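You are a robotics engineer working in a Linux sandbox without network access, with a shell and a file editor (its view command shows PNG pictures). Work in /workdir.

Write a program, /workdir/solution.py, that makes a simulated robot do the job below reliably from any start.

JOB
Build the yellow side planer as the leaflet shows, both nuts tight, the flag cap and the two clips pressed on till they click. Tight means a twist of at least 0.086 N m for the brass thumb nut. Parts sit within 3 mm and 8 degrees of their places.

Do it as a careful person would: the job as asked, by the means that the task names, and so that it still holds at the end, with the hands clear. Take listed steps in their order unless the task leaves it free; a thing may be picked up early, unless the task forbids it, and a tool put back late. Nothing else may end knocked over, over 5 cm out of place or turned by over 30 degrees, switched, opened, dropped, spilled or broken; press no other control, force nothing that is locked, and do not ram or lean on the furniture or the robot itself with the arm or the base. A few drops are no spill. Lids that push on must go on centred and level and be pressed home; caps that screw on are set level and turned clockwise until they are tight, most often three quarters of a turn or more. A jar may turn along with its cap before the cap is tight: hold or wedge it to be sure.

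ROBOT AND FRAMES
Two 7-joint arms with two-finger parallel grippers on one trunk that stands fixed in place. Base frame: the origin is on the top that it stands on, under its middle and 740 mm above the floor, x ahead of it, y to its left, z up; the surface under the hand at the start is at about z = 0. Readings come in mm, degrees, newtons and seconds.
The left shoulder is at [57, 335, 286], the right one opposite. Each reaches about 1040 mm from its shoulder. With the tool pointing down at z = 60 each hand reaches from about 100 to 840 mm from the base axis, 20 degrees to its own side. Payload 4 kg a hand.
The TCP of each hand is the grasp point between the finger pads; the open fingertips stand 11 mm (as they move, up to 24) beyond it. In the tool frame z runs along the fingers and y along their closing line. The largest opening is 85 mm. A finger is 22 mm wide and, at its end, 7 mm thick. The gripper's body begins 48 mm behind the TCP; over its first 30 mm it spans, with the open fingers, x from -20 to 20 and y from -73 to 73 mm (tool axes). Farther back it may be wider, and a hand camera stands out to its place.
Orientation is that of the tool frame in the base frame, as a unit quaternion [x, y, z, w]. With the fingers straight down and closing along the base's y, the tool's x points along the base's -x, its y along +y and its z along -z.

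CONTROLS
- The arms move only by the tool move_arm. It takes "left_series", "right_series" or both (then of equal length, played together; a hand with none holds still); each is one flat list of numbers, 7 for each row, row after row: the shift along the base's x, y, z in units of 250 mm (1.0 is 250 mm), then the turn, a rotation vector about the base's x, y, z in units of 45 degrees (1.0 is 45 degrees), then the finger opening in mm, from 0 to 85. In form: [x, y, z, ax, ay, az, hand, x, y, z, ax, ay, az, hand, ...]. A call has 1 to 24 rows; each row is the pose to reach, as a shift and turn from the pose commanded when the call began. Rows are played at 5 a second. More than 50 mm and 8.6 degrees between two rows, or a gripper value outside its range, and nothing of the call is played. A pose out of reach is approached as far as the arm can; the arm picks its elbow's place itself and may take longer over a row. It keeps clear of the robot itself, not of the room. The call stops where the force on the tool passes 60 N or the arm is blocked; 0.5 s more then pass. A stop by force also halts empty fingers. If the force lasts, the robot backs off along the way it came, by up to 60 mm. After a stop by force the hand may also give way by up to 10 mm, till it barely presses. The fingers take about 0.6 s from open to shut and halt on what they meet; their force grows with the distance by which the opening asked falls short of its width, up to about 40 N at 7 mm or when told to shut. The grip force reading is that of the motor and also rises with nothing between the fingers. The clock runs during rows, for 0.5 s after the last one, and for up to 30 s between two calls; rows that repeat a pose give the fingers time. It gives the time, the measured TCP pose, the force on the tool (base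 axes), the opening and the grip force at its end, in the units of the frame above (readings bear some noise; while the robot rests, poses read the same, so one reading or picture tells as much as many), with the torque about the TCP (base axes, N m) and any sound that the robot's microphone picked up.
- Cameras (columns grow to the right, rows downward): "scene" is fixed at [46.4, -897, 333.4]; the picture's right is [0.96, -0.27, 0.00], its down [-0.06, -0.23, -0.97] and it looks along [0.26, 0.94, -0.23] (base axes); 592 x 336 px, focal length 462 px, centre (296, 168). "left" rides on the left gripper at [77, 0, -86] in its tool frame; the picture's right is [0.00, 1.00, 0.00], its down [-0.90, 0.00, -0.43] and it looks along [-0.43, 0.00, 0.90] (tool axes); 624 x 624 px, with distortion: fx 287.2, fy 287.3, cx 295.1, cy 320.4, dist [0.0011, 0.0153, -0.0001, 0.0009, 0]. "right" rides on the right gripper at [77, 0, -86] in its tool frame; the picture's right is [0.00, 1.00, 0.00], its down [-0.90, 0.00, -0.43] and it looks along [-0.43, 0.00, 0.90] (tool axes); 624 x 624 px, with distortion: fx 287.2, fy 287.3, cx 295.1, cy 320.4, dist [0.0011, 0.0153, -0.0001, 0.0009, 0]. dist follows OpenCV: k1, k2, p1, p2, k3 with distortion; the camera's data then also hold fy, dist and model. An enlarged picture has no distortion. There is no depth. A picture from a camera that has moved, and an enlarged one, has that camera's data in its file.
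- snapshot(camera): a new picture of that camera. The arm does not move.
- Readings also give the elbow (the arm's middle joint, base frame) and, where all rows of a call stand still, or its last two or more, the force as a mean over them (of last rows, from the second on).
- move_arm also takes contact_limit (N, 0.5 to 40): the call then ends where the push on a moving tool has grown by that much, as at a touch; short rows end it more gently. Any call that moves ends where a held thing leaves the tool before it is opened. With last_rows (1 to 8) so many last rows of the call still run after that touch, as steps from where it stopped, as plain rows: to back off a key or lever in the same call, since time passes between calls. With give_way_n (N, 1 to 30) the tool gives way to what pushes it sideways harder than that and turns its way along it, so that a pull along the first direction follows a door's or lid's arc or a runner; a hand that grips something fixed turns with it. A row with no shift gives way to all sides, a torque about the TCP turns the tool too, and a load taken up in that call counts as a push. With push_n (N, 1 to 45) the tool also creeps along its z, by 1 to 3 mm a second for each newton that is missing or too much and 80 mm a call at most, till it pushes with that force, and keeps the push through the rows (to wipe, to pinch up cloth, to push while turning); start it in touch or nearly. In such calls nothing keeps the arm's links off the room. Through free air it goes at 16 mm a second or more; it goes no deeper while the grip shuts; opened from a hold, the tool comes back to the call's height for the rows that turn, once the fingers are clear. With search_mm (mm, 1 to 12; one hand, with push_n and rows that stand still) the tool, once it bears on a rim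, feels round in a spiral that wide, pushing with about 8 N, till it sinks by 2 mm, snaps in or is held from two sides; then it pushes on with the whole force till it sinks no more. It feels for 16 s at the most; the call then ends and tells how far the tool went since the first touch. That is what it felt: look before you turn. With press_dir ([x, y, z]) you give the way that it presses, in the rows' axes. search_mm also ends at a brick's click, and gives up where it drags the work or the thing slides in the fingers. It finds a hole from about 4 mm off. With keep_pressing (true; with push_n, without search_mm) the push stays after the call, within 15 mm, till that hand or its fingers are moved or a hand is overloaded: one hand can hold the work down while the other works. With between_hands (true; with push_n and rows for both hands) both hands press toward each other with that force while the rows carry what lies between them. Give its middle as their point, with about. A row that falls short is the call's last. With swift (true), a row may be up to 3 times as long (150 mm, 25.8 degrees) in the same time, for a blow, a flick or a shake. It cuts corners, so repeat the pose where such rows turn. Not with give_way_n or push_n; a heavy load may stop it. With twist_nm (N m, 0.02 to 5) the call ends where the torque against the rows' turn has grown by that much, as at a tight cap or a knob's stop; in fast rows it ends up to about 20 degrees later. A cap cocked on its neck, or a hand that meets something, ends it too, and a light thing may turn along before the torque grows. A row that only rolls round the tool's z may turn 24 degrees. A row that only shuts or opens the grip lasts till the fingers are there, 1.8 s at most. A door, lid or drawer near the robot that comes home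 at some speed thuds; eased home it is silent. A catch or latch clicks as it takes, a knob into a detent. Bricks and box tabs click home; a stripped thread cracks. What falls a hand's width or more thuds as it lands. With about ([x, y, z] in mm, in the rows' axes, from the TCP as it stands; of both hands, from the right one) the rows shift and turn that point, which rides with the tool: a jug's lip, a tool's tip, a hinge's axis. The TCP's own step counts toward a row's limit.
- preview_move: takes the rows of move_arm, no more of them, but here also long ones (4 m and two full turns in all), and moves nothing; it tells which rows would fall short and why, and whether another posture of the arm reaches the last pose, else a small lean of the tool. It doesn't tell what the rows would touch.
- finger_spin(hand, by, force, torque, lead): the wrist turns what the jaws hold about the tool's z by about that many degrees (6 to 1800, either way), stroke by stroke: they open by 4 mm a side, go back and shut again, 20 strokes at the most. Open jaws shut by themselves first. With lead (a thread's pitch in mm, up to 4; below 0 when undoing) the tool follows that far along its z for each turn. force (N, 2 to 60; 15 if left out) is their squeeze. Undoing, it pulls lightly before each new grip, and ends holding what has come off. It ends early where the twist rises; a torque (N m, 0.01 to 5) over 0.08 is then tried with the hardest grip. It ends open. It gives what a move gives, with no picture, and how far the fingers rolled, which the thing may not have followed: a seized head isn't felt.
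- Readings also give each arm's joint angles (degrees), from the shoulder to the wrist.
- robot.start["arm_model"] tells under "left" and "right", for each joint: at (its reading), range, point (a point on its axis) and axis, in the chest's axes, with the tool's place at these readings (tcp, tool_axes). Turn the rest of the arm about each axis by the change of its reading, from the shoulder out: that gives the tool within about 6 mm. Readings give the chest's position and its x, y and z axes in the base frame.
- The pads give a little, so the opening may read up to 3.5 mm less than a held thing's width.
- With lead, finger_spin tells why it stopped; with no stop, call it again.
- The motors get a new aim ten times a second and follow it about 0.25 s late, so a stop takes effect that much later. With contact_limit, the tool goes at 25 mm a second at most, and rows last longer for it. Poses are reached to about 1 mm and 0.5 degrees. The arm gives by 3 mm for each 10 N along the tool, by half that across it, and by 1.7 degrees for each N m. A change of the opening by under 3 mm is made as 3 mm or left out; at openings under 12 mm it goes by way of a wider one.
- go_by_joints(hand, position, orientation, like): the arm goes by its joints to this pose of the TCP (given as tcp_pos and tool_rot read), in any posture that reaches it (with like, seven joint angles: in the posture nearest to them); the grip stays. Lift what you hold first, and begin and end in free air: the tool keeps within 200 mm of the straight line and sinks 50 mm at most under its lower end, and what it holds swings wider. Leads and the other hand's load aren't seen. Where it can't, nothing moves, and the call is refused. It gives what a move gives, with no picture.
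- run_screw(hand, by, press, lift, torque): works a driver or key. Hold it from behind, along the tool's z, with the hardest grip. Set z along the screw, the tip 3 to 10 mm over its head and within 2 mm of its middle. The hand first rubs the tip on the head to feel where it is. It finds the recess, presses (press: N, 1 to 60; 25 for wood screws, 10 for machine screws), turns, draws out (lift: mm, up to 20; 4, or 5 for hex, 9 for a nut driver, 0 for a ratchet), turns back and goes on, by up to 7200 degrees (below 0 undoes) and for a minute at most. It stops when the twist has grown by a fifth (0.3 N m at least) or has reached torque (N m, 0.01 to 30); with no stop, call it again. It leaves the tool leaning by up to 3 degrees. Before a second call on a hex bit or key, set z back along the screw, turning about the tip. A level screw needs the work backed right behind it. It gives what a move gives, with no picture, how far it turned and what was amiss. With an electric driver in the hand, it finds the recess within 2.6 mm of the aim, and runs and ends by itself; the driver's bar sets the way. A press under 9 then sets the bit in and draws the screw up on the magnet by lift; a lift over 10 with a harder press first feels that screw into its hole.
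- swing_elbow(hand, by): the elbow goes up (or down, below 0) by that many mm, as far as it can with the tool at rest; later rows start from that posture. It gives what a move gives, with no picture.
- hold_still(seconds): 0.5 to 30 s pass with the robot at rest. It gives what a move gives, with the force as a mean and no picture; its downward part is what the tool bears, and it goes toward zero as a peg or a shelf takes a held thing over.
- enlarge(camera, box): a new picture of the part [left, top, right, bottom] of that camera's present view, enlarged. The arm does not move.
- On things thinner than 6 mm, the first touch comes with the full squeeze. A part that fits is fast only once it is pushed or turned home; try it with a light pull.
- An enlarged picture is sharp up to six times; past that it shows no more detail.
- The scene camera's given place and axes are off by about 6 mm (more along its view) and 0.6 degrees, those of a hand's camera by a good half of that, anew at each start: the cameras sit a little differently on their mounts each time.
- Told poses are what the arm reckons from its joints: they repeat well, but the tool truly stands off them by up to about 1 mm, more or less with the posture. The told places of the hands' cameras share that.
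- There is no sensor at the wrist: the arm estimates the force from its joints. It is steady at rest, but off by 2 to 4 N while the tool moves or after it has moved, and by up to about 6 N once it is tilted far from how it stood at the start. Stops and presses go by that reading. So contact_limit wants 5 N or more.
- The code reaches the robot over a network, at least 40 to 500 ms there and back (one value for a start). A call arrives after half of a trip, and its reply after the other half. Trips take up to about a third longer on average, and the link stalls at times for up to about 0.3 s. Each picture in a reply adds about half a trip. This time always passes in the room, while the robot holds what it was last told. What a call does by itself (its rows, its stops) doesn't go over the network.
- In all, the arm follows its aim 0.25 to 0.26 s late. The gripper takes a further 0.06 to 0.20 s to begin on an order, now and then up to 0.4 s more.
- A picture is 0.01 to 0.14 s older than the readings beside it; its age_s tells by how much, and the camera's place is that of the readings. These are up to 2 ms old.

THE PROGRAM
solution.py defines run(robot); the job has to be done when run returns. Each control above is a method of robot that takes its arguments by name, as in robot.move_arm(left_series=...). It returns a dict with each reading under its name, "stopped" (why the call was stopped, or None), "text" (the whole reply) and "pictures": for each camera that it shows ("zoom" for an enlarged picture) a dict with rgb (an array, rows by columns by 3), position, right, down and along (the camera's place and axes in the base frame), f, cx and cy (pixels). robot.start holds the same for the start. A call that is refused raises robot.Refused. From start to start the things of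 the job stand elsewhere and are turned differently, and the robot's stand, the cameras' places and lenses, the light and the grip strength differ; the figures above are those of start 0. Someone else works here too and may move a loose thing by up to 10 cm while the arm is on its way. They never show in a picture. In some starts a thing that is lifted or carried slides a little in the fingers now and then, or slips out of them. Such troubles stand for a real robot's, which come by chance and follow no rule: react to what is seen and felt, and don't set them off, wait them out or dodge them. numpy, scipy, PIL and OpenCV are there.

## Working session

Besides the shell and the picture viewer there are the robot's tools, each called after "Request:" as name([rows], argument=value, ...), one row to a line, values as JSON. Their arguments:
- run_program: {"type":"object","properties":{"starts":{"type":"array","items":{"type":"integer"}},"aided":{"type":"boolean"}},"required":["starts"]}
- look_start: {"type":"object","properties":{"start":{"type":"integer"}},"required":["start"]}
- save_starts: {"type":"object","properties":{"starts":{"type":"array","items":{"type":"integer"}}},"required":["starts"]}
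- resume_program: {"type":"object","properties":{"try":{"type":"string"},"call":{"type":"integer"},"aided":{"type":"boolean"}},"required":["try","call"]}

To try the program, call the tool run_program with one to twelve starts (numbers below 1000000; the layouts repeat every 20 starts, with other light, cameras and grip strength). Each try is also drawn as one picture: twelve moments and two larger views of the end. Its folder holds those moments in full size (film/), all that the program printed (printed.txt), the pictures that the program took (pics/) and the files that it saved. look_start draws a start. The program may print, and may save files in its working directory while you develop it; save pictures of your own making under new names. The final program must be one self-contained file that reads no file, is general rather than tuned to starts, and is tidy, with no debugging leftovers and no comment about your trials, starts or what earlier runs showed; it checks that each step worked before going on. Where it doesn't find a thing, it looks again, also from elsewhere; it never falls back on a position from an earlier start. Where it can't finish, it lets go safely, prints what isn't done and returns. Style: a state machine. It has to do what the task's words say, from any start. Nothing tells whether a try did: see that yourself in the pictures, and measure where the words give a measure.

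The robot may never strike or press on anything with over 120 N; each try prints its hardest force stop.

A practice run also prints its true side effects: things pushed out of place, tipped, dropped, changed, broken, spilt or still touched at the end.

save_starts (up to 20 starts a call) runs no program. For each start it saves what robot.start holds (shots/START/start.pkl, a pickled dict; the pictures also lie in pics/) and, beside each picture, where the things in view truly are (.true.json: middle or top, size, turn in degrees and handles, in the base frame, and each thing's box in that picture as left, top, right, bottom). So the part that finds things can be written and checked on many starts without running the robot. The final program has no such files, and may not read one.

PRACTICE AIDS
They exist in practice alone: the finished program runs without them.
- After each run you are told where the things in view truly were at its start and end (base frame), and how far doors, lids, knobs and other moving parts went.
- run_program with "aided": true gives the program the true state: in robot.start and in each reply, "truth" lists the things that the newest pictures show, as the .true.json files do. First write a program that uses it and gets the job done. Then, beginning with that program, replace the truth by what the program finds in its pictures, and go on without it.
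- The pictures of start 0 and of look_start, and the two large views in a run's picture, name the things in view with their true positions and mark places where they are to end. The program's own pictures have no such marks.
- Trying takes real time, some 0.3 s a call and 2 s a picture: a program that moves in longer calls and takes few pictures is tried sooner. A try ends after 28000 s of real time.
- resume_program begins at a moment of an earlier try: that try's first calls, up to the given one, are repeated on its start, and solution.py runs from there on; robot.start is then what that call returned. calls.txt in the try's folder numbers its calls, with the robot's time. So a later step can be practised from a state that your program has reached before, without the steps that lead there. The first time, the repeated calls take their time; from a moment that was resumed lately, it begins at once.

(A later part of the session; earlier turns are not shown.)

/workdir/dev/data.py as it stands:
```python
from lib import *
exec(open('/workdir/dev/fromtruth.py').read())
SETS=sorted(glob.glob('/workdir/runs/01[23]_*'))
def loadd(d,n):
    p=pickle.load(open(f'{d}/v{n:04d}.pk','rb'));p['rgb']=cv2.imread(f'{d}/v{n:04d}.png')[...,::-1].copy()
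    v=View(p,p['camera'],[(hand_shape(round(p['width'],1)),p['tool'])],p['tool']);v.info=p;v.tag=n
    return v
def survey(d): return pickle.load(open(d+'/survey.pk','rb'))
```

```bash
cd /workdir && cat src/j_job.py
```

```text
# ---------------------------------------------------------------- the job, as a state machine

class State(enum.Enum):
    FIND_HULL = enum.auto()
    CALIBRATE = enum.auto()
    SURVEY = enum.auto()
    CHOOSE = enum.auto()
    APPROACH = enum.auto()
    RAKE = enum.auto()
    GRASP = enum.auto()
    CARRY = enum.auto()
    SET_ASIDE = enum.auto()
    INSERT = enum.auto()
    SCREW = enum.auto()
    PRESS = enum.auto()
    PUSH = enum.auto()
    RELEASE = enum.auto()
    INSPECT = enum.auto()
    RECOVER = enum.auto()
    FINISH = enum.auto()
    END = enum.auto()


MISREADINGS = ValueError, cv2.error, QhullError        # what a picture that shows nothing usable can lead to
PATIENCE = 15               # setbacks that one step may have
INSPECTIONS = 3             # at most, before the cover and at the end
RAKES = 3                   # at most, in one step
TOUCH, PULL, FIRM, HARDEST_PRESS = 8.0, 12.0, 18.0, 52.0        # N
TIGHT = 0.18                # N m
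THREAD_PITCH = 0.8
NUT_GRIP = 16.0, 24.0       # the openings with which a nut is held and let go
LOOK_FROM = 55.0            # how far above a grip the hand stops for a close look
NEXT = {"set": State.RELEASE, "screw": State.SCREW, "press": State.PRESS}
RETRIES = [(0, 0), (0, 0), (1.2, 0), (-1.2, 0), (0, 1.2), (0, -1.2), (2.4, 0), (-2.4, 0)]


class Job:
    """Each state is the method of its name, and returns the next state."""

    def __init__(self, robot):
        self.link = Link(robot)
        self.arms = [Arm(self.link, name) for name in ("left", "right")]
        self.world = World()
        self.planners = [Planner(self.world, self.arms, slack) for slack in (0, 1, 1.7)]
        self.planner, self.router = self.planners[:2]       # one plans a pick, and a slacker one what follows it
        self.crew = Crew(self.planners)
        self.eyes = Eyes(self.crew)
        self.calibrated = False
        self.plan = None
        self.held = None            # the held part's pose in the tool's frame
        self.seat = None            # where it is going, as the working arm tells it
        self.barred = []
        self.inspections = collections.Counter()
        self.rakes = collections.Counter()
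        self.setbacks = collections.Counter()

    def run(self, state=State.FIND_HULL):
        while state is not State.END:
            try:
                state = getattr(self, state.name.lower())()
            except (Setback, *MISREADINGS) as setback:
                print(f"{state.name}: {setback}")
                state = State.RECOVER if self.patient() else State.FINISH

    def patient(self):
        """Counts a setback against the present step, and tells whether to go on with it."""
        step = next(iter(self.world.todo), None)
        self.setbacks[step] += 1
        return self.setbacks[step] <= PATIENCE

    def find_hull(self):
        self.world.set_board(levelled(self.eyes.find_hull()))
        return State.CALIBRATE

    def calibrate(self):
        hulls = [self.eyes.calibrate(arm) for arm in self.arms]
        self.world.set_board(on_board(hulls[1]))
        for arm, hull in zip(self.arms, hulls):
            arm.offset = self.world.board[:3, 3] - hull[:3, 3]
            arm.aim = shift(*arm.offset) @ arm.aim
        self.calibrated = True
        return State.SURVEY

    def survey(self):
        self.eyes.survey()
        return State.CHOOSE

    def choose(self):
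        world = self.world
        for step, thing in itertools.product(world.todo, list(world.loose)):
            if step.kind is world.todo[0].kind and step.way == "set" and thing in world.loose and world.is_on(step, thing):
                world.loose.remove(thing)
                world.build_in(step, world.seat(step, thing.pose))
        step = next(iter(world.todo), None)
        if (step is None or step.kind is COVER) and self.inspections[step] < INSPECTIONS:
            return State.INSPECT
        if step is None:
            return State.FINISH
        things = [thing for thing in world.loose if thing.kind is step.kind]
        if not things:
            world.loose = []
            raise Setback(f"no {step.kind.name} is to be seen")
        for self.planner, self.router in zip(self.planners, self.planners[1:]):
            plan = self.planner.choose(things, step, self.barred)
            if not (plan and plan.grip.sound) and self.rakes[step] < RAKES and self.planner is self.planners[0]:
                plan = next(filter(None, (self.router.raking(thing, self.barred) for thing in things)), plan)
            if plan:
                self.plan = plan
                return State.APPROACH
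        self.barred = []
        self.eyes.doubts += things
        raise Setback(f"the {step.kind.name} lies where no hand can take it")

    def approach(self):
        plan, world = self.plan, self.world
        arm, thing = plan.arm, plan.thing
        pick = thing.pose @ plan.grip.taking
        self.barred.append((arm, pick))
        if arm.opening > max(60, plan.opening):
            arm.set_opening(plan.opening)
        if np.linalg.norm(step_between(arm.aim, raised(pick, LOOK_FROM))) > 25:
            self.crew.travel(arm, pick, plan.joints)
        arm.opening = plan.opening
        arm.move(raised(pick, LOOK_FROM), raised(pick, LOOK_FROM))
        seen = self.eyes.confirm(arm, thing)
        if seen is None:
            self.eyes.doubts.append(thing)
            raise Setback(f"the {thing.kind.name} is not where it was seen")
        self.barred.pop()
        plan.thing = world.loose[world.loose.index(thing)] = seen
        change = np.linalg.norm(step_between(pick, plan.thing.pose @ plan.grip.taking))
        if change < 9 and self.planner.pick_cost(plan.thing, plan.grip)[0] < np.inf:
            return State.RAKE if plan.grip.rakes else State.GRASP
        return State.CHOOSE if self.patient() else State.FINISH

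    def rake(self):
        """Slides a part that lies too cramped for a sound grip along, between the open fingers."""
        plan = self.plan
        arm, astride = plan.arm, plan.thing.pose @ plan.grip.tool
        self.barred.append((arm, astride))
        self.rakes[self.world.todo[0]] += 1
        if not arm.feel(astride, TOUCH, step=5):
            arm.feel(shift(*plan.goal.pose[:2, 3] - plan.thing.pose[:2, 3]) @ arm.aim, TOUCH, step=5)
        arm.move(raised(arm.aim, LOOK_FROM), step=15)
        self.world.loose.remove(plan.thing)
        return State.SURVEY

    def grasp(self):
        plan, world = self.plan, self.world
        arm, thing, grip = plan.arm, plan.thing, plan.grip
        pick = thing.pose @ grip.taking
        self.barred.append((arm, pick))
        arm.opening = opening = self.planner.pick_cost(thing, grip)[1]
        arm.move(raised(pick, LOOK_FROM - 10))
        if arm.feel(pick, TOUCH + 2, step=5) and arm.tool[2, 3] > pick[2, 3] + 2:
            raise Setback(f"the fingers met something on their way down to the {thing.kind.name}")
        miss = (inv(arm.tool) @ pick)[:3, 3] * (1, 0, 1)
        arm.set_opening(grip.width - thing.kind.squeeze)
        if not self.holding():
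            arm.set_opening(opening)
            self.eyes.doubts.append(thing)
            raise Setback(f"the fingers did not shut on the {thing.kind.name}")
        world.loose.remove(thing)
        self.link.snapped = False
        self.held = shift(*miss) @ inv(grip.tool)
        if plan.goal.step and world.is_on(plan.goal.step, thing):
            self.seat = shift(*thing.pose[:2, 3] - plan.goal.pose[:2, 3]) @ plan.goal.pose
            return NEXT[plan.goal.step.way]
        arm.move(raised(arm.aim, LIFT), step=8)
        return State.CARRY

    def holding(self):
        arm, width = self.plan.arm, self.plan.grip.width
        return 0.72 * width < arm.width < width + 4 and arm.reading("finger_force") > 0.9

    def look_in_hand(self):
        """Measures the held part's pose; returns the grip as it really is."""
        plan = self.plan
        if not self.holding():
            raise Setback(f"the {plan.thing.kind.name} has slipped out of the fingers")
        fit = self.eyes.in_hand(plan.arm, plan.thing.kind, self.held)
        if fit.support > 0.5:
            self.held = fit.pose
        return Grip(inv(self.held), inv(self.held), plan.grip.width)

    def carry(self):
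        plan = self.plan
        arm, grip = plan.arm, self.look_in_hand()
        for goal in self.router.goals_for(plan, grip):
            way = self.router.carriage(arm, arm.joints, arm.aim, plan.thing, grip, goal)
            if way:
                plan.goal = goal
                arm.follow(way)
                return State.INSERT if goal.step else State.SET_ASIDE
        self.put_down()
        raise Setback(f"the {plan.thing.kind.name} can be set nowhere as it is held")

    def put_down(self):
        """Lowers what is held onto whatever is under it, and lets go."""
        arm = self.plan.arm
        lowest = self.plan.thing.kind.shape.lowest(arm.tool @ self.held)
        arm.feel(raised(arm.aim, -max(1.0, lowest)), TOUCH - 2, step=5)
        self.let_go()

    def let_go(self):
        arm = self.plan.arm
        arm.set_opening(self.plan.grip.width + 8)
        self.held = None
        arm.move(raised(arm.aim, LOOK_FROM - 10), step=15)

    def set_aside(self):
        plan = self.plan
        grip = self.look_in_hand()
        place, early = plan.goal.pose @ grip.tool, self.router.place_cost(plan.thing, grip, plan.goal)[1]
        plan.arm.move(raised(place, early + 6), step=8)
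        plan.arm.feel(raised(place, early or -plan.thing.kind.overshoot), TOUCH - 2)
        self.let_go()
        self.world.loose.append(Thing(plan.thing.kind, plan.goal.landing))
        return State.CHOOSE if self.patient() else State.FINISH

    def insert(self):
        plan, world = self.plan, self.world
        arm, kind, step = plan.arm, plan.thing.kind, plan.goal.step
        for offset in RETRIES:
            self.link.snapped = False
            hull = self.look_at_base()
            grip = self.look_in_hand()
            plan.goal.pose = world.seat(step, plan.goal.pose)
            self.seat = hull @ inv(world.hull.pose) @ plan.goal.pose
            cost, early = self.router.place_cost(plan.thing, grip, plan.goal)
            if cost == np.inf:
                break
            place = self.seat @ grip.tool
            across = place[:3, 1] * (1, 1, 0)
            place = shift(*offset[0] * np.cross(across, EZ) + offset[1] * across) @ place
            arm.move(raised(place, kind.engages + HOVER), raised(place, kind.engages + 4), step=8)
            if self.lower(raised(place, early or -kind.overshoot), early):
                return NEXT[step.way]
            arm.move(raised(arm.aim, place[2, 3] - arm.aim[2, 3] + kind.engages + HOVER), step=8)
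        print(f"INSERT: the {kind.name} did not go on; it is taken anew")
        plan.goal = Goal(plan.thing.pose)
        return State.CARRY if self.patient() else State.FINISH

    def lower(self, goal, early):
        """Lowers the held part gently, then firmly, then feeling round. Tells whether it has found its seat."""
        arm, kind, step = self.plan.arm, self.plan.thing.kind, self.plan.goal.step
        centred = np.hypot(*apply(inv(self.held), (0, 0, fingertip(arm.width) - 5))[:2]) < 12
        enough = max(step.leeway, kind.drops + 1.2)
        arm.feel(goal, TOUCH)
        height = self.height()
        for _ in range(3):
            if not centred and step.leeway + early < height < kind.engages - 4:
                arm.stir(FIRM)
                arm.feel(goal, 0.6 * FIRM)
                height = self.height()
        if height > step.leeway + early and centred and not kind.gentle:
            arm.feel(goal, FIRM)
            height = self.height()
        if height > enough and centred and not kind.gentle:
            arm.search()
            height = self.height()
        return height <= enough

    def height(self):
        """How far above its seat the held part is seen; infinite if it is askew."""
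        self.look_in_hand()
        T = self.plan.arm.tool @ self.held
        return self.plan.thing.kind.height(T, self.seat) if np.linalg.norm(step_between(self.seat, T)[3:]) < 6 else np.inf

    def look_at_base(self):
        """The hull's pose as the working arm tells it. A held cover hides the hull, and is taken aside for that."""
        arm, kind = self.plan.arm, self.plan.thing.kind
        hover = arm.aim
        if kind is COVER:
            arm.move(raised(hover, 30), shift(90, 0, 30) @ hover)
        hull = self.eyes.base(arm, [(kind.shape, arm.tool @ self.held)])
        if kind is COVER:
            arm.move(raised(hover, 30), hover)
        return hull

    def screw(self):
        arm = self.plan.arm
        shut, wide = NUT_GRIP
        nut = (arm.tool @ self.held)[:3, 3]
        left = nut[2] - self.seat[2, 3]
        lowest = pose(swing(arm.aim[:3, 2], -EZ) @ arm.aim[:3, :3], nut + EZ * (1.8 + fingertip(shut) - left))

        def at(roll, strokes):
            return raised(lowest, max(0.0, left - THREAD_PITCH * strokes / 5)) @ turn(EZ, roll)

        arm.play([shift(*nut) @ turn(-EZ, roll) @ shift(*-nut) @ arm.aim for roll in np.linspace(0, STROKE, 5)[1:]], [shut] * 4)
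        arm.set_opening(wide)
        self.held = None
        arm.move(at(STROKE, 0))
        rolls = np.array([1, -1, -3, -3, -1, 1, 3, 3]) * STROKE / 3
        openings = [wide] * 3 + [shut] * 4 + [wide]
        loose, done = min(30.0, left / THREAD_PITCH * 180 / STROKE - 8), 0     # strokes: while the nut is sure to run free, and made
        while done + 3 <= loose and not arm.play([at(roll, done + k) for k in range(3) for roll in rolls], openings * 3)["stopped"]:
            done += 3
        tight = 0
        for k in range(done, 70):
            arm.opening = wide
            arm.move(at(-STROKE, k))
            reply = self.link.call("finger_spin", hand=arm.name, by=2 * STROKE, force=15, torque=TIGHT, lead=THREAD_PITCH)
            arm.aim, arm.opening = arm.tool, arm.width
            if "nothing" in str(reply["stopped"]):
                break
            if "twist" in str(reply["stopped"]):
                tight += 2
            else:       # a second stroke means that the twist rose, and that the hardest grip slid on the nut
                tight = tight + 1 if float(reply.get("strokes", 1)) > 1 else 0
            if tight >= 4:
                return State.RELEASE
        raise Setback("the nut did not get tight")

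    def press(self):
        """Presses the held part home. Where it slides in the fingers before it clicks, it is left on its peg."""
        arm = self.plan.arm
        left = (arm.tool @ self.held)[2, 3] - self.seat[2, 3]
        if self.bear_down(max(left, 1.2) + 1.5):
            return State.RELEASE
        on_peg = arm.aim
        if arm.feel(raised(on_peg, 7.5), PULL):        # it is fast, though nothing was heard
            return State.RELEASE
        arm.feel(on_peg, TOUCH)
        return State.PUSH

    def push(self):
        """Presses the part home from above, with the shut fingers."""
        arm, step = self.plan.arm, self.plan.goal.step
        self.let_go()
        tool, joints = self.planner.pushing(arm, step.kind, self.seat)
        self.crew.travel(arm, tool, joints)
        arm.opening = 0.0
        arm.move(raised(tool, LOOK_FROM), raised(tool, LOOK_FROM))
        self.find_seat()
        tool = shift(*self.seat[:2, 3] - tool[:2, 3]) @ tool
        arm.move(raised(tool, 12), step=15)
        if not arm.feel(raised(tool, -6), TOUCH) or not self.bear_down(step.leeway):
            arm.move(raised(arm.aim, LOOK_FROM), step=15)
            raise Setback(f"the {step.kind.name} did not click")
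        arm.move(raised(arm.aim, 4))
        return State.RELEASE

    def bear_down(self, depth):
        """Presses ever harder, till the part clicks or the hand has sunk by the depth, and eases off. Tells whether it clicked."""
        arm = self.plan.arm
        start, resting = arm.aim, arm.reading("ft_force")[2]
        for by in np.arange(2.5, 36, 2.5):
            if self.link.snapped or start[2, 3] - arm.tool[2, 3] > depth or arm.reading("ft_force")[2] - resting > HARDEST_PRESS:
                break
            if arm.play([raised(start, 1.2 - by)] + [raised(start, -by)] * 2)["stopped"]:
                break
        arm.play(line(arm.aim, raised(start, arm.tool[2, 3] - start[2, 3] - 1), 5, 5))
        return self.link.snapped

    def find_seat(self):
        """Measures anew where the seat is, with the part on it."""
        step = self.plan.goal.step
        hull = self.eyes.base(self.plan.arm, [(step.kind.shape, self.seat)])
        self.seat = hull @ inv(self.world.hull.pose) @ self.world.seat(step, self.seat)

    def release(self):
        plan, world = self.plan, self.world
        arm, step = plan.arm, plan.goal.step
        self.let_go()
        if step.way != "set":
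            self.find_seat()
        seen = self.eyes.near_seat(arm, step.kind, self.seat)
        if seen is None:
            raise Setback(f"the {step.kind.name} is not on its seat")
        if not is_home(seen, self.seat):
            print(f"RELEASE: the {step.kind.name} is caught above its seat; it is taken anew")
            world.loose.append(seen)
            return State.CHOOSE if self.patient() else State.FINISH
        world.build_in(step, world.seat(step, self.seat))
        self.barred = []
        return State.CHOOSE

    def inspect(self):
        """Looks over what the cover is about to hide or, at the end, over the parts on top."""
        world, arm = self.world, self.plan.arm
        stage = next(iter(world.todo), None)
        self.inspections[stage] += 1
        if not self.crew.hover(arm, looking_down(*world.hull.pose[:2, 3], 190)):
            raise Setback(f"the {arm.name} arm does not reach over the hull")
        hull = self.eyes.base(arm)
        amiss = [step for step, seat in world.seats.items() if (stage or step.way == "press")
                 and not is_home(self.eyes.near_seat(arm, step.kind, hull @ seat, world.built[step]), hull @ seat)]
        for step in amiss:
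            world.take_out(step)
        if amiss:
            raise Setback("no longer on its seat: " + ", ".join(step.kind.name for step in amiss))
        self.inspections[stage] = INSPECTIONS
        return State.CHOOSE

    def recover(self):
        for arm in self.arms:
            arm.aim = arm.tool
        if self.held is not None and self.holding():
            self.plan.arm.move(raised(self.plan.arm.aim, LIFT), step=8)
            return State.CARRY
        self.unhand()
        return State.SURVEY if self.calibrated else State.FIND_HULL

    def unhand(self):
        """Opens fingers that are shut on nothing, or on something that they do not carry."""
        self.held = None
        if self.plan and self.plan.arm.opening < self.plan.grip.width:
            self.plan.arm.set_opening(max(self.plan.arm.width, self.plan.grip.width) + 8)

    def finish(self):
        with contextlib.suppress(Setback):
            if self.held is not None and self.holding():
                self.put_down()
        with contextlib.suppress(Setback):
            self.unhand()
        for arm in self.arms:
            with contextlib.suppress(Setback):
                self.crew.park(arm)
        todo = [step.kind.name for step in self.world.todo]
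        print("Not done: " + ", ".join(todo) if todo else "The planer is built.")
        return State.END


def run(robot):
    Job(robot).run()
```

```bash
cd /workdir && cat src/e_kinds.py src/f_world.py
```

```text
# ---------------------------------------------------------------- how each kind of part lies, is held and goes on

UPRIGHT, ON_SIDE, UPSIDE_DOWN = np.eye(4), turn(EY, 90), turn(EY, 180)
ROUND = 24
ALL_ROUND, ACROSS_X, ACROSS_Y = range(0, 360, 360 // ROUND), (90, 270), (0, 180)
TILTS = [base + tilt for base in (0, 90, 180, 270) for tilt in (-30, -20, -10, 0, 10, 20, 30, 37, 45, 53)]
ASIDES = (0, -5, 5)


@dataclass(eq=False)
class Pinch:
    """A place at which to hold a part. With no yaw and no tilt the tool points down its z and closes along its y."""
    place: np.ndarray
    yaws: tuple
    width: float
    insets: tuple           # how far behind the fingertips the place may lie, the best first
    tilts: tuple = tuple(TILTS)
    asides: tuple = (0,)    # how far off the pads' middle line it may lie
    cost: float = 0.0


@dataclass(eq=False)
class Grip:
    tool: np.ndarray        # the tool's pose in the part's frame, once the part is held
    taking: np.ndarray      # and while the fingers shut: they turn the part by the difference
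    width: float
    cost: float = 0.0
    sound: bool = True      # whether it is square, and in the middle of the pads
    rakes: bool = False     # whether the fingers stay open, and only slide the part along


@dataclass(eq=False)
class Kind:
    name: str
    shape: Shape
    colour: str
    pinches: list
    rests: list                     # the turns in which it lies on a top, the usual one first
    symmetry: int = 1               # in how many turns about its z it looks the same
    reversible: bool = False        # whether it looks the same upside down
    bored: bool = False             # whether a dark hole in its underside tells its ends apart
    gentle: bool = False            # whether more than a touch would swing it in the fingers
    engages: float = 10.0           # how far above its seat it meets what guides it
    drops: float = 0.0              # from how far above its seat it may be let go
    overshoot: float = 2.5          # how far past its seat it is aimed, to be sure of a touch
    squeeze: float = 18.0           # by how much the opening asked falls short of its width
    steepest: float = 62.0          # how far the tool may lean as it is set in place
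    tips: tuple = (0,)              # how far off upright it may be let go, to tip onto its foot
    painted: Shape = None           # the part of it that has its colour
    balance: np.ndarray = None      # its centre of weight

    def __post_init__(self):
        self.painted = self.painted or self.shape
        self.balance = self.shape.skin().mean(axis=0) if self.balance is None else self.balance

    @property
    def soft(self):
        return self.squeeze < 10

    @property
    def plain(self):
        """Its colour, if it has that all over."""
        return self.colour if self.painted is self.shape else None

    def askew(self, T):
        return min(angle_between(T[2, :3], rest[2, :3]) for rest in self.rests) > 4

    def usual(self, T):
        """Of the poses in which the part looks as it does in that one, one that is close to a rest."""
        if self.symmetry == ROUND and abs(T[2, 2]) < 0.9:
            return T @ turn(EZ, np.degrees(np.arctan2(-T[2, 1], -T[2, 0])))
        alike = [T @ turn(EZ, 360 * k / self.symmetry) for k in range(self.symmetry)]
        alike += [T @ shift(*2 * self.shape.middle) @ UPSIDE_DOWN] if self.reversible else []
        return max(alike, key=lambda A: min(0.9, max(A[2, :3] @ rest[2, :3] for rest in self.rests)))

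    def height(self, T, seat):
        """How far the part at that pose is above its seat; a raised corner of its body counts, too."""
        corners = self.shape.solids[0].corners
        return max(T[2, 3] - seat[2, 3], (apply(T, corners) - apply(seat, corners))[:, 2].max() - 1)

    def grips(self, T, cramped=False):
        """The grips from above for the part at that pose; for a cramped place also skew ones, and at the pads' edges."""
        skews = [(0, 0, 0), (18, 0, 0), (-18, 0, 0), (0, 0, 20), (0, 0, -20)] if cramped else [(0, 0, 0)]
        for pinch in self.pinches:
            rolling = pinch.yaws is ALL_ROUND and abs(T[2, 2]) < 0.9        # a shallow grip would let it roll out
            for yaw, tilt, skew in itertools.product(pinch.yaws, pinch.tilts, skews):
                if skew[2] and pinch.yaws is ALL_ROUND and not rolling:
                    continue
                square = pinch.place @ turn(EZ, yaw) @ turn(EY, 180 + tilt)
                skewed = square @ pose(rotation(skew))
                up = T[2, :3] @ skewed[:3, :3]
                if up[0] < -0.45 or abs(up[1]) > 0.45 or up[2] > -0.57:
                    continue
                for inset, aside in itertools.product(pinch.insets, ASIDES + (-8, 8) if cramped else pinch.asides):
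                    back = shift(aside, 0, inset - fingertip(pinch.width - 2))
                    cost = pinch.cost + (abs(inset - pinch.insets[0]) + abs(aside)) / 8 + any(skew) + (rolling and inset < 3)
                    yield Grip(square @ back, skewed @ back, pinch.width, cost, not cramped)

    def straddles(self, T, way):
        """The poses in which the fingers stand before and behind the part at that pose, to rake it along a level way."""
        centre, ground = apply(T, self.balance), self.shape.lowest(T)
        for across in (side * rotation(EZ * yaw) @ way for side in (1, -1) for yaw in range(-30, 31, 15)):
            spread = (apply(T, self.shape.skin()) - centre) @ across
            middle, width = centre + across * (spread.min() + spread.max()) / 2, np.ptp(spread)
            outline = pad(width + 8, 1).corners * (1, 0, 1)
            for tilt, above in itertools.product(range(-20, 55, 10), (3, 6.5)) if width < 65 else ():
                tool = pose(np.c_[np.cross(across, EZ), across, EZ], np.r_[middle[:2], ground + above]) @ turn(EY, 180 + tilt)
                grip = inv(T) @ tool @ shift(*-outline[np.argmin(outline @ tool[2, :3])])
                yield Grip(grip, grip, width, 8 * (1 - abs(across @ way)) + above / 8, rakes=True)


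def foam_kind(name, length):
    places, tilts = (0, -10, 10) if length < 60 else (0,), TILTS[1:8]
    pinches = [Pinch(shift(0, y, 14), ACROSS_X, 49, (3, 6, 9), tilts, cost=abs(y) / 25) for y in places]
    if length < 60:
        pinches += [Pinch(shift(x, 0, 14), ACROSS_Y, 49, (3, 6, 9), tilts, cost=abs(x) / 25) for x in places]
    else:
        pinches += [Pinch(shift(0, y, 14), ACROSS_X, 49, (6, 9), tilts, cost=2.5) for y in (-25, 25)]
    return Kind(name, foam_shape(length), "white", pinches, [UPRIGHT], 4 if length < 60 else 2,
                gentle=True, drops=6, overshoot=0, squeeze=9, painted=Shape([box((-24, 24), (0.5 - length / 2, length / 2 - 0.5), (17, 18))]))


def bracket_kind(name, post, height):
    place = shift(0, post, min(height - 8, 30))
    return Kind(name, bracket_shape(post, height), "black",
                [Pinch(place, ACROSS_X, 12, (7, 4)), Pinch(place, ACROSS_Y, 12, (7, 4), cost=1.0)],
                [UPRIGHT, ON_SIDE, turn(EY, -90), turn(EX, -90)], engages=16, drops=2, steepest=35)


def endwise(length, insets):
    return Pinch(shift(z=length / 2) @ turn(EX, 90), ACROSS_Y, length, insets, cost=2.0)


def clip_kind(colour):
    pinches = [Pinch(shift(z=16), ACROSS_Y, 15, (4, 2, 7)), Pinch(shift(z=26), ACROSS_X, 14, (4, 2, 7), cost=0.7),
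               Pinch(shift(z=21), ACROSS_Y, 14.6, (4, 2), cost=1.0), Pinch(shift(z=7), ACROSS_Y, 16, (4, 2), cost=1.5),
               Pinch(shift(z=6), ACROSS_X, 16, (4, 2), cost=2.0), Pinch(shift(z=28), ACROSS_X, 14, (12,), (0,)), endwise(42, (4, 2))]
    return Kind(f"{colour} clip", clip_shape(), colour, pinches, [ON_SIDE, UPRIGHT, turn(EX, 90)], 2, engages=9.5)


SLUG = Kind("slug", slug_shape(), "grey",
            [Pinch(shift(z=14), ALL_ROUND, 15, (3, 6), asides=ASIDES), Pinch(shift(z=9), ALL_ROUND, 15, (5, 3), cost=0.5),
             endwise(18, (4, 2))], [UPRIGHT, ON_SIDE], ROUND, reversible=True, gentle=True, drops=6, tips=(0, 16))
LONG_FOAM, SHORT_FOAM = foam_kind("long foam float", 114), foam_kind("short foam float", 49)
COVER = Kind("cover", cover_shape(), "yellow", [Pinch(shift(-30, -8, 21), ACROSS_X, 10, (6,), (0, 15))], [UPRIGHT],
             engages=29, drops=18, steepest=20)
TOW_ARM, TAIL_BRACKET = bracket_kind("tow arm", 38, 49.5), bracket_kind("tail bracket", 36, 21.2)
NUT = Kind("thumb nut", nut_shape(), "brass", [Pinch(shift(z=7), ALL_ROUND, 17.5, (4.5, 2.5), asides=ASIDES), endwise(12.5, (5, 3))],
           [UPRIGHT, UPSIDE_DOWN, ON_SIDE], ROUND, bored=True, steepest=3, tips=(0, 16, 32))
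FLAG = Kind("flag", flag_shape(), "orange", [Pinch(shift(z=5), ACROSS_Y, 16, (3.5, 2), range(-15, 31, 15))], [UPRIGHT],
            engages=18, drops=3, steepest=20, painted=Shape(flag_shape().solids[2:]), balance=np.array([20, -1, 3]))
CAP = Kind("flag cap", cap_shape(), "black", [Pinch(shift(z=5.5), ALL_ROUND, 13.5, (4, 2), asides=ASIDES), endwise(12, (4, 2))],
           [UPRIGHT, UPSIDE_DOWN, ON_SIDE], ROUND, bored=True, steepest=20, tips=(0, 16, 32))
RED_CLIP, BLUE_CLIP = clip_kind("red"), clip_kind("blue")
HULL = Kind("hull", hull_shape(), "yellow", [], [UPRIGHT])
PARTS = [COVER, LONG_FOAM, SHORT_FOAM, FLAG, RED_CLIP, BLUE_CLIP, NUT, TOW_ARM, TAIL_BRACKET, SLUG, CAP]

DECK = 26.6                         # the cover's top, in the hull's frame
POCKET_FLOOR = HALF_THICKNESS - POCKET_DEPTH
IN_JIG = {HULL: footed(HULL.shape, 0), COVER: footed(COVER.shape, HALF_THICKNESS - DECK)}


@dataclass(eq=False)
class Step:
    kind: Kind
    seat: np.ndarray        # in the hull's frame
    way: str = "set"        # "set", "screw" or "press"

    @property
    def leeway(self):
        """A part that gets this close above its seat has found it."""
        return {"set": 2.8, "screw": 7.6, "press": 5.0}[self.way]


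STEPS = [Step(SLUG, shift(x, y, POCKET_FLOOR + 1)) for x, y in SLUG_HOLES] + [
    Step(LONG_FOAM, shift(13, np.mean(POCKETS[0]), POCKET_FLOOR)),
    Step(SHORT_FOAM, shift(13, np.mean(POCKETS[1]), POCKET_FLOOR)),
    Step(COVER, shift(z=DECK - HALF_THICKNESS)),
    Step(TOW_ARM, shift(*STUDS[0], DECK)),
    Step(TAIL_BRACKET, shift(*STUDS[1], DECK)),
    Step(NUT, shift(*STUDS[0], DECK + 6), "screw"),
    Step(NUT, shift(*STUDS[1], DECK + 6), "screw"),
    Step(FLAG, shift(*PIVOT, DECK)),
    Step(CAP, shift(*PIVOT, DECK + 9.3), "press"),
    Step(RED_CLIP, shift(STUDS[0][0], STUDS[0][1] + 38, DECK + 49.5), "press"),
    Step(BLUE_CLIP, shift(STUDS[1][0], STUDS[1][1] + 36, DECK + 21.2), "press")]


# ---------------------------------------------------------------- what stands where

class Pillar(Solid):
    """A solid with all that lies under it: a hand that is clear of it can come straight down."""

    def __init__(self, corners, rounding=0.0):
        corners = np.asarray(corners, float)
        super().__init__(np.vstack([corners, corners * (1, 1, 0) - 60 * EZ]), rounding)
        self.low, self.high = self.corners.min(axis=0) - rounding, self.corners.max(axis=0) + rounding


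class Thing:
    def __init__(self, kind, T):
        self.kind = kind
        self.pose = T
        self.pillars = [Pillar(apply(T, solid.corners), solid.rounding) for solid in kind.shape.solids]

    @property
    def middle(self):
        return apply(self.pose, self.kind.shape.middle)

    @property
    def skin(self):
        return apply(self.pose, self.kind.shape.skin())


ROOMY = 4.0     # more spare room than this is not worth having


def spare_room(pillars, points, needs):
    """By how much the tightest of the points has more room than it needs."""
    reach = np.max(needs) + ROOMY
    low, high = points.min(axis=0) - reach, points.max(axis=0) + reach
    spare = min(ROOMY, float((points[:, 2] - needs).min()))
    for pillar in pillars:
        if (pillar.low < high).all() and (pillar.high > low).all():
            near = np.flatnonzero(points[:, 2] < pillar.high[2] + reach)
            near = near[((points[near] > pillar.low - reach) & (points[near] < pillar.high + reach)).all(axis=1)]
            if len(near):
                spare = min(spare, float((pillar.gap(points[near]) - needs[near]).min()))
    return spare


def hand_room(pillars, tool, opening):
    points, needs = hand_probes(round(opening))
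    return spare_room(pillars, apply(tool, points), needs)


BOARD = Shape([box((-120, 180), (-380, 380), (-BOARD_TOP, 0))])         # in the hull's frame, as are the next two
BLOCKS = Shape([box((-58, -46), (-20, 20), (-1, 9)), box((46, 58), (-20, 20), (-1, 9)), box((-20, 20), (-139, -127), (-1, 9)),
                box((-4, 4), (110, 118), (-1, 9)), box((55, 75), (-216, -186), (-1, 8)), box((59, 73), (-309, -301), (-1, 8))])
LEAFLET = Shape([Solid([(x, y, z - BOARD_TOP) for x, z in ((192, 0), (390, 272), (420, 272)) for y in (-270, 260)])])


def on_board(hull):
    return levelled(raised(hull, BOARD_TOP - hull[2, 3]))


class World:
    """The board, the hull in its jig, the parts that are on it, and the loose ones."""

    def __init__(self):
        self.board = self.hull = None
        self.bench = []
        self.clutter = []           # pillars for what is no part of the job
        self.loose = []
        self.seats = {}             # for each step that is done, its part's pose in the hull's frame
        self.built = {}

    def set_board(self, hull):
        """Lays out the board, the jig and the leaflet around the hull."""
        self.board = hull
        self.bench = [Pillar(apply(hull, solid.corners)) for solid in BOARD.solids + BLOCKS.solids + LEAFLET.solids]
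        self.set_hull(hull)

    def in_jig(self, hull):
        gap = step_between(self.board, hull)
        return np.hypot(*gap[:2]) < 5 and abs(gap[5]) < 2.5

    def set_hull(self, T):
        """The board has moved along with a hull that is farther off than its jig allows."""
        if not self.in_jig(T):
            self.set_board(T)
        self.hull = Thing(HULL, T)
        self.built = {step: Thing(step.kind, T @ seat) for step, seat in self.seats.items()}

    def build_in(self, step, T):
        self.seats[step] = inv(self.hull.pose) @ T
        self.built[step] = Thing(step.kind, T)

    def take_out(self, step):
        del self.seats[step], self.built[step]

    @property
    def todo(self):
        return [step for step in STEPS if step not in self.seats]

    def seat(self, step, near=None):
        """Where the step's part is to end; of the turns in which it looks the same, the one nearest to a pose."""
        seats = [self.hull.pose @ step.seat @ turn(EZ, 360 * k / step.kind.symmetry) for k in range(step.kind.symmetry)]
        return seats[0] if near is None else max(seats, key=lambda T: T[:3, 0] @ near[:3, 0])

    def is_on(self, step, thing):
        """Whether a loose thing has found the step's seat, fastened or not."""
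        seat = self.seat(step, thing.pose)
        gap = step_between(seat, thing.pose)
        return bool(thing.kind is step.kind and np.hypot(*gap[:2]) < 3 and np.linalg.norm(gap[3:]) < 9
                    and -3 < thing.kind.height(thing.pose, seat) < step.leeway)

    @contextlib.contextmanager
    def supposing(self, thing, moved):
        """The world as it would be with a loose thing moved."""
        loose = self.loose
        self.loose = [moved if t is thing else t for t in loose]
        try:
            yield
        finally:
            self.loose = loose

    def things(self, without=None):
        return [thing for thing in [self.hull, *self.built.values(), *self.loose] if thing not in (without, None)]

    def screens(self, without=None):
        """The things as they hide others, lowered a little so that they leave what stands on them in view."""
        board = [] if self.board is None else [(BOARD, self.board), (LEAFLET, self.board)]
        return [(shape, raised(T, -1.2)) for shape, T in board + [(t.kind.shape, t.pose) for t in self.things(without)]]

    def pillars(self, without=None):
        return self.bench + self.clutter + [p for thing in self.things(without) for p in thing.pillars]


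class Relief:
    """The heights of all that a part can lie on, in cells of a millimetre, with some play at each edge."""

    CORNER = np.array([0, -700])
    SIZE = np.array([750, 1400])

    def __init__(self, world=None, without=None):
        heights = np.full(self.SIZE[::-1], 0 if world else BOARD_TOP, np.float32)
        tops = []
        if world:
            bearers = world.bench[:-1] + [p for t in world.things(without) for p in t.pillars]
            tops = [(p.high[2], p.high[2], p.corners) for p in bearers]
            hollows = [flat(rectangle((-12, 38), ends), 0) for ends in POCKETS] + [ring(x, y, 0, 9) for x, y in SLUG_HOLES]
            rim, floor = world.hull.pillars[0].high[2] + 0.1, world.hull.pose[2, 3] + POCKET_FLOOR
            tops += [(rim, floor, apply(world.hull.pose, hollow)) for hollow in hollows]
        for _, height, corners in sorted(tops, key=lambda top: top[0]):
            outline = cv2.convexHull(np.round((corners[:, :2] - self.CORNER) * 8).astype(np.int32))
            cv2.fillConvexPoly(heights, outline, float(height), shift=3)
        play = cv2.getStructuringElement(cv2.MORPH_ELLIPSE, (5, 5))
        self.low, self.high = cv2.erode(heights, play), cv2.dilate(heights, play)

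    def under(self, points, level):
        """The heights under the points; close to an edge, whichever is nearest to the level."""
        cells = np.clip(np.round(points[..., :2] - self.CORNER).astype(int), 0, self.SIZE - 1)
        return np.clip(level, self.low[cells[..., 1], cells[..., 0]], self.high[cells[..., 1], cells[..., 0]])

    def levels(self, point, radius):
        """The heights that take up some room around a point."""
        around = np.vstack([ring(*point, radius * share) for share in (0.1, 0.4, 0.7, 1.0)])
        heights, counts = np.unique(np.round(self.under(around, 0.0)), return_counts=True)
        return heights[np.argsort(-counts)[:3]]

    def settle(self, kind, T, level):
        """The pose in which a part comes to rest if it sinks and tips, its weight staying over the same spot."""
        centre = apply(T, kind.balance)
        skin = apply(T, kind.shape.skin(max(2.5, kind.shape.size / 40))) - centre
        rot = np.eye(3)
        for step in (8, 8, 8, 8, 4, 4, 2, 1, 0.5):
            tries = np.array([rot] + [rotation(axis) @ rot for axis in ring(0, 0, 0, step, 8)])
            points = skin @ tries.transpose(0, 2, 1)
            heights = (self.under(points + centre, level) - points[..., 2]).max(axis=1)
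            best = np.argmin(heights + 0.012 * step * (np.arange(9) > 0))
            rot = tries[best]
        return pose(rot, np.r_[centre[:2], heights[best]]) @ shift(*-centre) @ T
```

```bash
cd /workdir && cat dev/rp.py && cat dev/t_id.py && cat dev/ed.py && cat dev/dbg2.py dev/debug.py && ls dev
```

```text
# offline replay of saved states and views
from data import *
import time,types,re
_src=open('/workdir/dev/dbg2.py').read(); _KS=PARTS+[HULL]; DBG={}
exec(_src[_src.index('def _load'):_src.index('def _stated')])
def rundir(r): return glob.glob(f'/workdir/runs/{r}')[0]
def setarm(arm,tool,joints,width):
    R=arm.link.readings; R[arm.name+'_tcp_pos']=tool[:3,3]-arm.offset; R[arm.name+'_tool_rot']=Rotation.from_matrix(tool[:3,:3]).as_quat()
    R[arm.name+'_joint angles']=joints; R[arm.name+'_grip_width']=width
def job_at(r,n,state='*'):
    d=rundir(r); s0=pickle.load(open(d+'/start0.pk','rb'))
    for h in ('left','right'): s0.update({h+'_tcp_pos':[0,0,0],h+'_tool_rot':[0,1,0,0],h+'_grip_width':85,h+'_joint angles':[0]*7,h+'_finger_force':30})
    job=Job(types.SimpleNamespace(start=s0)); f=[f for f in sorted(glob.glob(f'{d}/s[0-9]*_{state}.pk'),key=os.path.getmtime) if int(f.split('/')[-1][1:5])<=n][-1]
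    job.state=_load(job,pickle.load(open(f,'rb'))); job.dir=d
    return job
def use_view(job,n):
    v=loadd(job.dir,n); v.wood=v.info['wood']; arm=job.arms[v.info['arm']=='right']; setarm(arm,v.tool,v.info['joints'],v.info['width'])
    base=list(v.screens)
    def look(*a,**k): v.screens=list(base); return v
    arm.look=look; return arm,v
def loglines(r): return open(rundir(r)+'/log.txt').read().split('\n')
# replay of an identify call: run n kindname x y z
from rp import *
r,n=sys.argv[1],int(sys.argv[2]); kind=next(k for k in PARTS if sys.argv[3] in k.name); near=np.array([float(a) for a in sys.argv[4:7]])
job=job_at(r,n); arm,v=use_view(job,n); w=job.world
if len(sys.argv)>7: w.loose=[]
guesses=[Thing(step.kind, raised(w.seat(step), by)) for step in w.todo if step.kind is w.todo[0].kind for by in (0, step.kind.engages/2)]
s=job.eyes.identify(arm, ring(*near,8), look_alikes(kind), Relief(w), guesses)
print(s.thing.kind.name,s.thing.middle.round(1),s.thing.pose[2,:3].round(2),f's{s.support:.2f} f{s.fill:.2f} v{s.seen:.2f} w{s.worth:.2f}')
cv2.imwrite('v/a.png',np.hstack([draw(v,[(s.thing.kind.shape,s.thing.pose)],1),cv2.cvtColor((v.likeness(kind.colour).clip(0,1)*255).astype('u1'),8)]))
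def sub(f,a,b):
    f='/workdir/'+f;s=open(f).read(); assert s.count(a)==1,(f,a,s.count(a)); open(f,'w').write(s.replace(a,b))
def between(f,a,b,new):
    """replace from the start of a up to (not including) b"""
    f='/workdir/'+f;s=open(f).read(); assert s.count(a)==1,(f,a,s.count(a)); i=s.index(a);j=s.index(b,i+len(a)) if b else len(s); open(f,'w').write(s[:i]+new+s[j:])

# ======== dev only: tracing of the job
def _wrap(cls, name, fn):
    orig = getattr(cls, name)
    def w(self, *a, **k):
        t0 = time.process_time(); r = orig(self, *a, **k); fn(self, r, time.process_time() - t0, *a, **k); return r
    setattr(cls, name, w)
_views = []
_look3 = Arm.look
def _look4(self, *a, **k):
    v = _look3(self, *a, **k); _views[:] = [v]; return v
Arm.look = _look4
def _td(t): return f"{t.kind.name[:10]}{t.middle} up{t.pose[2,:3]}"
def _sd(s): return f"{_td(s.thing)} s{s.support:.2f} f{s.fill:.2f} v{s.seen:.2f} w{s.worth:.2f}{'' if s.sure else ' UNSURE'}"
def _ov(items, name):
    try: overlay(_views[0], items, name)
    except Exception as e: print('overlay', e)
def _identify(self, r, dt, arm, outline, *a, **k):
    print(f"   id#{DBG['n']} {_sd(r)} {dt:.1f}s"); _ov([(r.thing.kind.shape, r.thing.pose)], 'id')
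_wrap(Eyes, 'identify', _identify)
_recs = []
_wrap(Patch, 'recognise', lambda self, r, *a, **k: _recs.append(r))
def _pair(self, r, dt, guesses): print(f"   single {_sd(_recs[-1])} -> pair {dt:.1f}s"); _recs.append(r)
_wrap(Pair, 'recognise', _pair)
def _confirm(self, r, dt, arm, thing):
    r = _recs[-1]
    print(f"   confirm#{DBG['n']} {_sd(r)} d{step_between(thing.pose, r.thing.pose)}"); _ov([(r.thing.kind.shape, r.thing.pose)], 'pre')
_wrap(Eyes, 'confirm', _confirm)
def _inhand(self, r, dt, arm, kind, held):
    print(f"   inhand#{DBG['n']} d{step_between(held, r.pose)} s{r.support:.2f} n{r.count} w{arm.width} {dt:.1f}s"); _ov([(_fits[-1][0], _views[0].tool @ r.pose)], 'hand')
_wrap(Eyes, 'in_hand', _inhand)
_fit = fit_shape; _fits = []
def fit_shape(shape, expected, view, *a, **k):
    r = _fit(shape, expected, view, *a, **k); _fits.append((shape, expected, r)); del _fits[:-40]; return r
def _base(self, r, dt, *a, **k):
    L = [x for x in _fits if x[0] in IN_JIG.values()]; sh, e, f0 = L[0]; f = max((x[2] for x in L), key=lambda f: f.support + .02 * (f is f0)); _fits.clear()
    print(f"   base#{DBG['n']} d{step_between(e, f.pose)} s{f.support:.2f}/{f0.support:.2f} n{f.count}"); _ov([(sh, f.pose)], 'base')
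_wrap(Eyes, 'locate', _base)
def _atseat(self, r, dt, arm, kind, seat, *a, **k):
    ok = is_home(r, seat); f0 = next(x[2] for x in _fits[::-1] if x[1] is seat); r = next((x[2] for x in _fits if r and x[2].pose is r.pose), f0)
    print(f"   seat#{DBG['n']} {'' if ok else 'BAD '}{kind.name[:10]} d{step_between(seat, r.pose)} s{r.support:.2f}/{f0.support:.2f} n{r.count}"); _ov([(kind.shape, r.pose)], 'seat')
_wrap(Eyes, 'near_seat', _atseat)
_wrap(Eyes, 'calibrate', lambda self, r, dt, arm: print('   cal', arm.name, step_between(arm.NOMINAL_MOUNT, arm.mount), r[:3, 3], f'yaw {yaw_of(r):.2f} s{_fits[-2][2].support:.2f} {_fits[-1][2].support:.2f}'))
_wrap(Eyes, 'survey', lambda self, r, dt: print('   surveyed; missing', {k.name: n for k, n in self.unfound().items()}, 'clutter', len(self.world.clutter)))
def _chosen(self, p, dt, things, step, barred):
    if not p: print('== NO PLAN', step.kind.name, f'{dt:.0f}s'); return
    print(f"== {_td(p.thing)} {p.arm.name[0]} c{p.cost:.1f} lean {lean(p.thing.pose @ p.grip.taking):.0f}/{lean(p.goal.pose @ p.grip.tool):.0f} w{p.grip.width:.0f}/{p.opening:.0f} g{p.grip.cost:.1f}",
          '' if p.goal.step else f'VIA {p.goal.pose[:3,3]} up{p.goal.pose[2,:3]}', 'skew' if np.abs(p.grip.tool - p.grip.taking).max() > .01 else '', f'{dt:.0f}s')
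_wrap(Planner, 'choose', _chosen)
_wrap(Planner, 'raking', lambda self, p, dt, things, barred: print('== RAKE', p and f"{p.arm.name} c{p.cost:.1f} lean {lean(p.thing.pose @ p.grip.tool):.0f} by {p.goal.pose[:2,3]-p.thing.pose[:2,3]}", f'{dt:.0f}s'))
_wrap(Job, 'lower', lambda self, r, dt, goal, early: print(f"   lower#{DBG['n']} {'ok' if r else 'MISS'} h{self.plan.thing.kind.height(self.plan.arm.tool @ self.held, self.seat):.1f} e{early:.0f}"))
_wrap(Arm, 'feel', lambda self, r, dt, goal, *a, **k: print(f"   feel#{DBG['n']} {'hit' if r else 'free'} d{step_between(goal, self.tool)} F{self.reading('ft_force')}"))
_KS = PARTS + [HULL]
def _save(job, state):
    w, p = job.world, job.plan
    th = lambda t: (_KS.index(t.kind), t.pose)
    d = dict(state=state, arms=[(a.mount, a.wood, a.offset, a.aim, a.opening) for a in job.arms], board=w.board, hull=w.hull and w.hull.pose,
             seats={STEPS.index(s): T for s, T in w.seats.items()}, loose=[th(t) for t in w.loose], clutter=[p_.corners for p_ in w.clutter],
             held=job.held, seat=job.seat, calibrated=job.calibrated, n=DBG['n'], inspected=[(s and STEPS.index(s), n) for s, n in job.inspections.items()],
             plan=p and (job.arms.index(p.arm), th(p.thing), w.loose.index(p.thing) if p.thing in w.loose else None, (p.grip.tool, p.grip.taking, p.grip.width), (p.goal.pose, p.goal.step and STEPS.index(p.goal.step), p.goal.landing), p.opening, p.joints))
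    pickle.dump(d, open(f"s{DBG['n']:04d}_{state}.pk", 'wb'))
def _load(job, d):
    w = job.world; th = lambda e: Thing(_KS[e[0]], e[1])
    for a, e in zip(job.arms, d['arms']): a.mount, a.wood, a.offset, a.aim, a.opening = e
    w.seats = {STEPS[k]: T for k, T in d['seats'].items()}; w.set_board(d['board']); w.set_hull(d['hull'])
    w.loose = [th(e) for e in d['loose']]; w.clutter = [Pillar(c) for c in d['clutter']]
    job.held, job.seat, job.calibrated = d['held'], d['seat'], d['calibrated']; DBG['n'] = d['n']; job.inspections.update({s if s is None else STEPS[s]: n for s, n in d['inspected']})
    if d['plan']:
        a, t, k, g, go, o, j = d['plan']
        job.plan = Plan(job.arms[a], th(t) if k is None else w.loose[k], Grip(*g), Goal(go[0], None if go[1] is None else STEPS[go[1]], 0, go[2] if len(go) > 2 else None), o, j, 0)
    return State[d['state']]
def _stated(name):
    orig = getattr(Job, name.lower())
    def w(self):
        _save(self, name); print(f"[{name} #{DBG['n']} t{self.link.readings['time']:.0f}]")
        try: return orig(self)
        except MISREADINGS: print(traceback.format_exc()); raise
    setattr(Job, name.lower(), w)
for _s in State:
    if _s is not State.END: _stated(_s.name)
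RESUME = None; PATIENCE = 10
def run(robot):
    import builtins, sys, io
    log = open('log.txt', 'w'); real = sys.stdout; sys.stdout = log
    t0 = time.time()
    try:
        if RESUME:
            s0 = pickle.load(open(RESUME.rsplit('/', 1)[0] + '/start0.pk', 'rb'))
            robot.start.update(s0)
            job = Job(robot); job.run(_load(job, pickle.load(open(RESUME, 'rb'))))
        else:
            pickle.dump({k: robot.start[k] for k in ('arm_model', 'pictures', 'chest position')}, open('start0.pk', 'wb'))
            Job(robot).run()
    except Exception:
        traceback.print_exc(file=log)
    finally:
        sys.stdout = real; log.close()
    import re
    L = open('log.txt').read().split('\n')
    for l in L:
        if re.match(r'[A-Z_]+: |Not done|The planer|\w*Error|== NO|== RAKE', l): print(l[:160])
    print(f"calls {DBG['n']} pics {DBG['pic']} real {time.time() - t0:.0f}s cpu {time.process_time():.0f}s")


# ======== dev only
import pickle, time, traceback
np.set_printoptions(precision=1, suppress=True, linewidth=200)
DBG = dict(n=0, pic=0, fit=0, on=True)
_call = Link.call
STD = ('left_', 'right_', 'chest', 'time', 'left joints', 'right joints')
def _logged(self, control, **kw):
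    DBG['n'] += 1; t0 = time.time()
    r = _call(self, control, **kw)
    h = kw.get('hand') or kw.get('camera') or ('left' if 'left_series' in kw else 'right')
    if control == 'finger_spin' and not DBG.get('k'): DBG['k'] = 1; print('KEYS', [k for k in r if not k.startswith(STD)], repr(r.get('strokes')))
    if 'left_tcp_pos' in r:
        opt = {k: v for k, v in kw.items() if k not in ('left_series', 'right_series', 'hand', 'position', 'orientation', 'like')}
        extra = [l for l in r['text'].split('\n') if l and not l.startswith(STD)]
        rows = len(kw.get(h + '_series', [])) // 7
        print(f"  #{DBG['n']} t{r['time']:.0f} {control[:6]}{rows or ''} {h[0]} {opt or ''} p{np.array(r[h+'_tcp_pos'])} F{np.array(r[h+'_ft_force'])} M{r[h+'_moment']} w{r[h+'_grip_width']} g{r[h+'_finger_force']}",
              (f"dq{np.array(r[h+'_joint angles'])-kw['like']}" if 'like' in kw else ''), ' | '.join(extra))
    return r
Link.call = _logged
_look = Arm.look
def _look2(self, *a, **k):
    v = _look(self, *a, **k); DBG['pic'] += 1; v.tag = DBG['n']
    cv2.imwrite(f'v{v.tag:04d}.png', v.picture['rgb'][..., ::-1])
    pickle.dump(dict(f=v.f, cx=v.centre[0], cy=v.centre[1], camera=v.camera, tool=v.tool, width=self.width, arm=self.name, joints=self.joints, wood=v.wood), open(f'v{v.tag:04d}.pk', 'wb'))
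    return v
Arm.look = _look2
def overlay(view, items, name):
    im = (255 * (view.picture['rgb'][..., ::-1] / 255.) ** .6).astype(np.uint8)
    for sh, T in items:
        P, n, o = edge_points(sh, T, view); u = view.project(apply(T, P))[0]
        for a, oo in zip(u, o): cv2.circle(im, tuple(np.round(a * 8).astype(int)), 8, (0, 0, 255) if oo else (255, 0, 0), -1, cv2.LINE_AA, 3)
    cv2.putText(im, name, (4, 18), 0, .6, (255, 255, 255), 2)
    cv2.imwrite(f'o{view.tag:04d}_{name.split()[0]}.jpg', im)
base0.py
build.py
data.py
dbg2.py
debug.py
ed.py
exp1.py
exp10.py
exp11.py
exp12.py
exp13.py
exp14.py
exp15.py
exp16.py
exp2.py
exp3.py
exp4.py
exp5.py
exp6.py
exp7.py
exp8.py
exp9.py
explib.py
fromtruth.py
he.pk
hull.pk
lg.sh
lib.py
log.sh
ls.sh
m.py
m_fin.py
m_flag.py
m_foam.py
m_he.py
m_hole.py
m_hull.py
m_ik.py
m_parts.py
m_parts2.py
m_parts3.py
m_room.py
mk_tones.py
mont.py
rect.py
rp.py
sm.py
st.py
t_arm.py
t_base.py
t_body.py
t_bore.py
t_cal.py
t_carry.py
t_col.py
t_col2.py
t_conf.py
t_dark.py
t_drag.py
t_flip.py
t_foam.py
t_full.py
t_hand.py
t_hole.py
t_id.py
t_insp.py
t_kin.py
t_loc.py
t_moved.py
t_near.py
t_np.py
t_np2.py
t_nut.py
t_pair.py
t_pair2.py
t_plan.py
t_play.py
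t_rec.py
t_seat.py
t_stats.py
t_tone.py
t_tones.py
t_why.py
t_why2.py
tones.pk
truth.py
```

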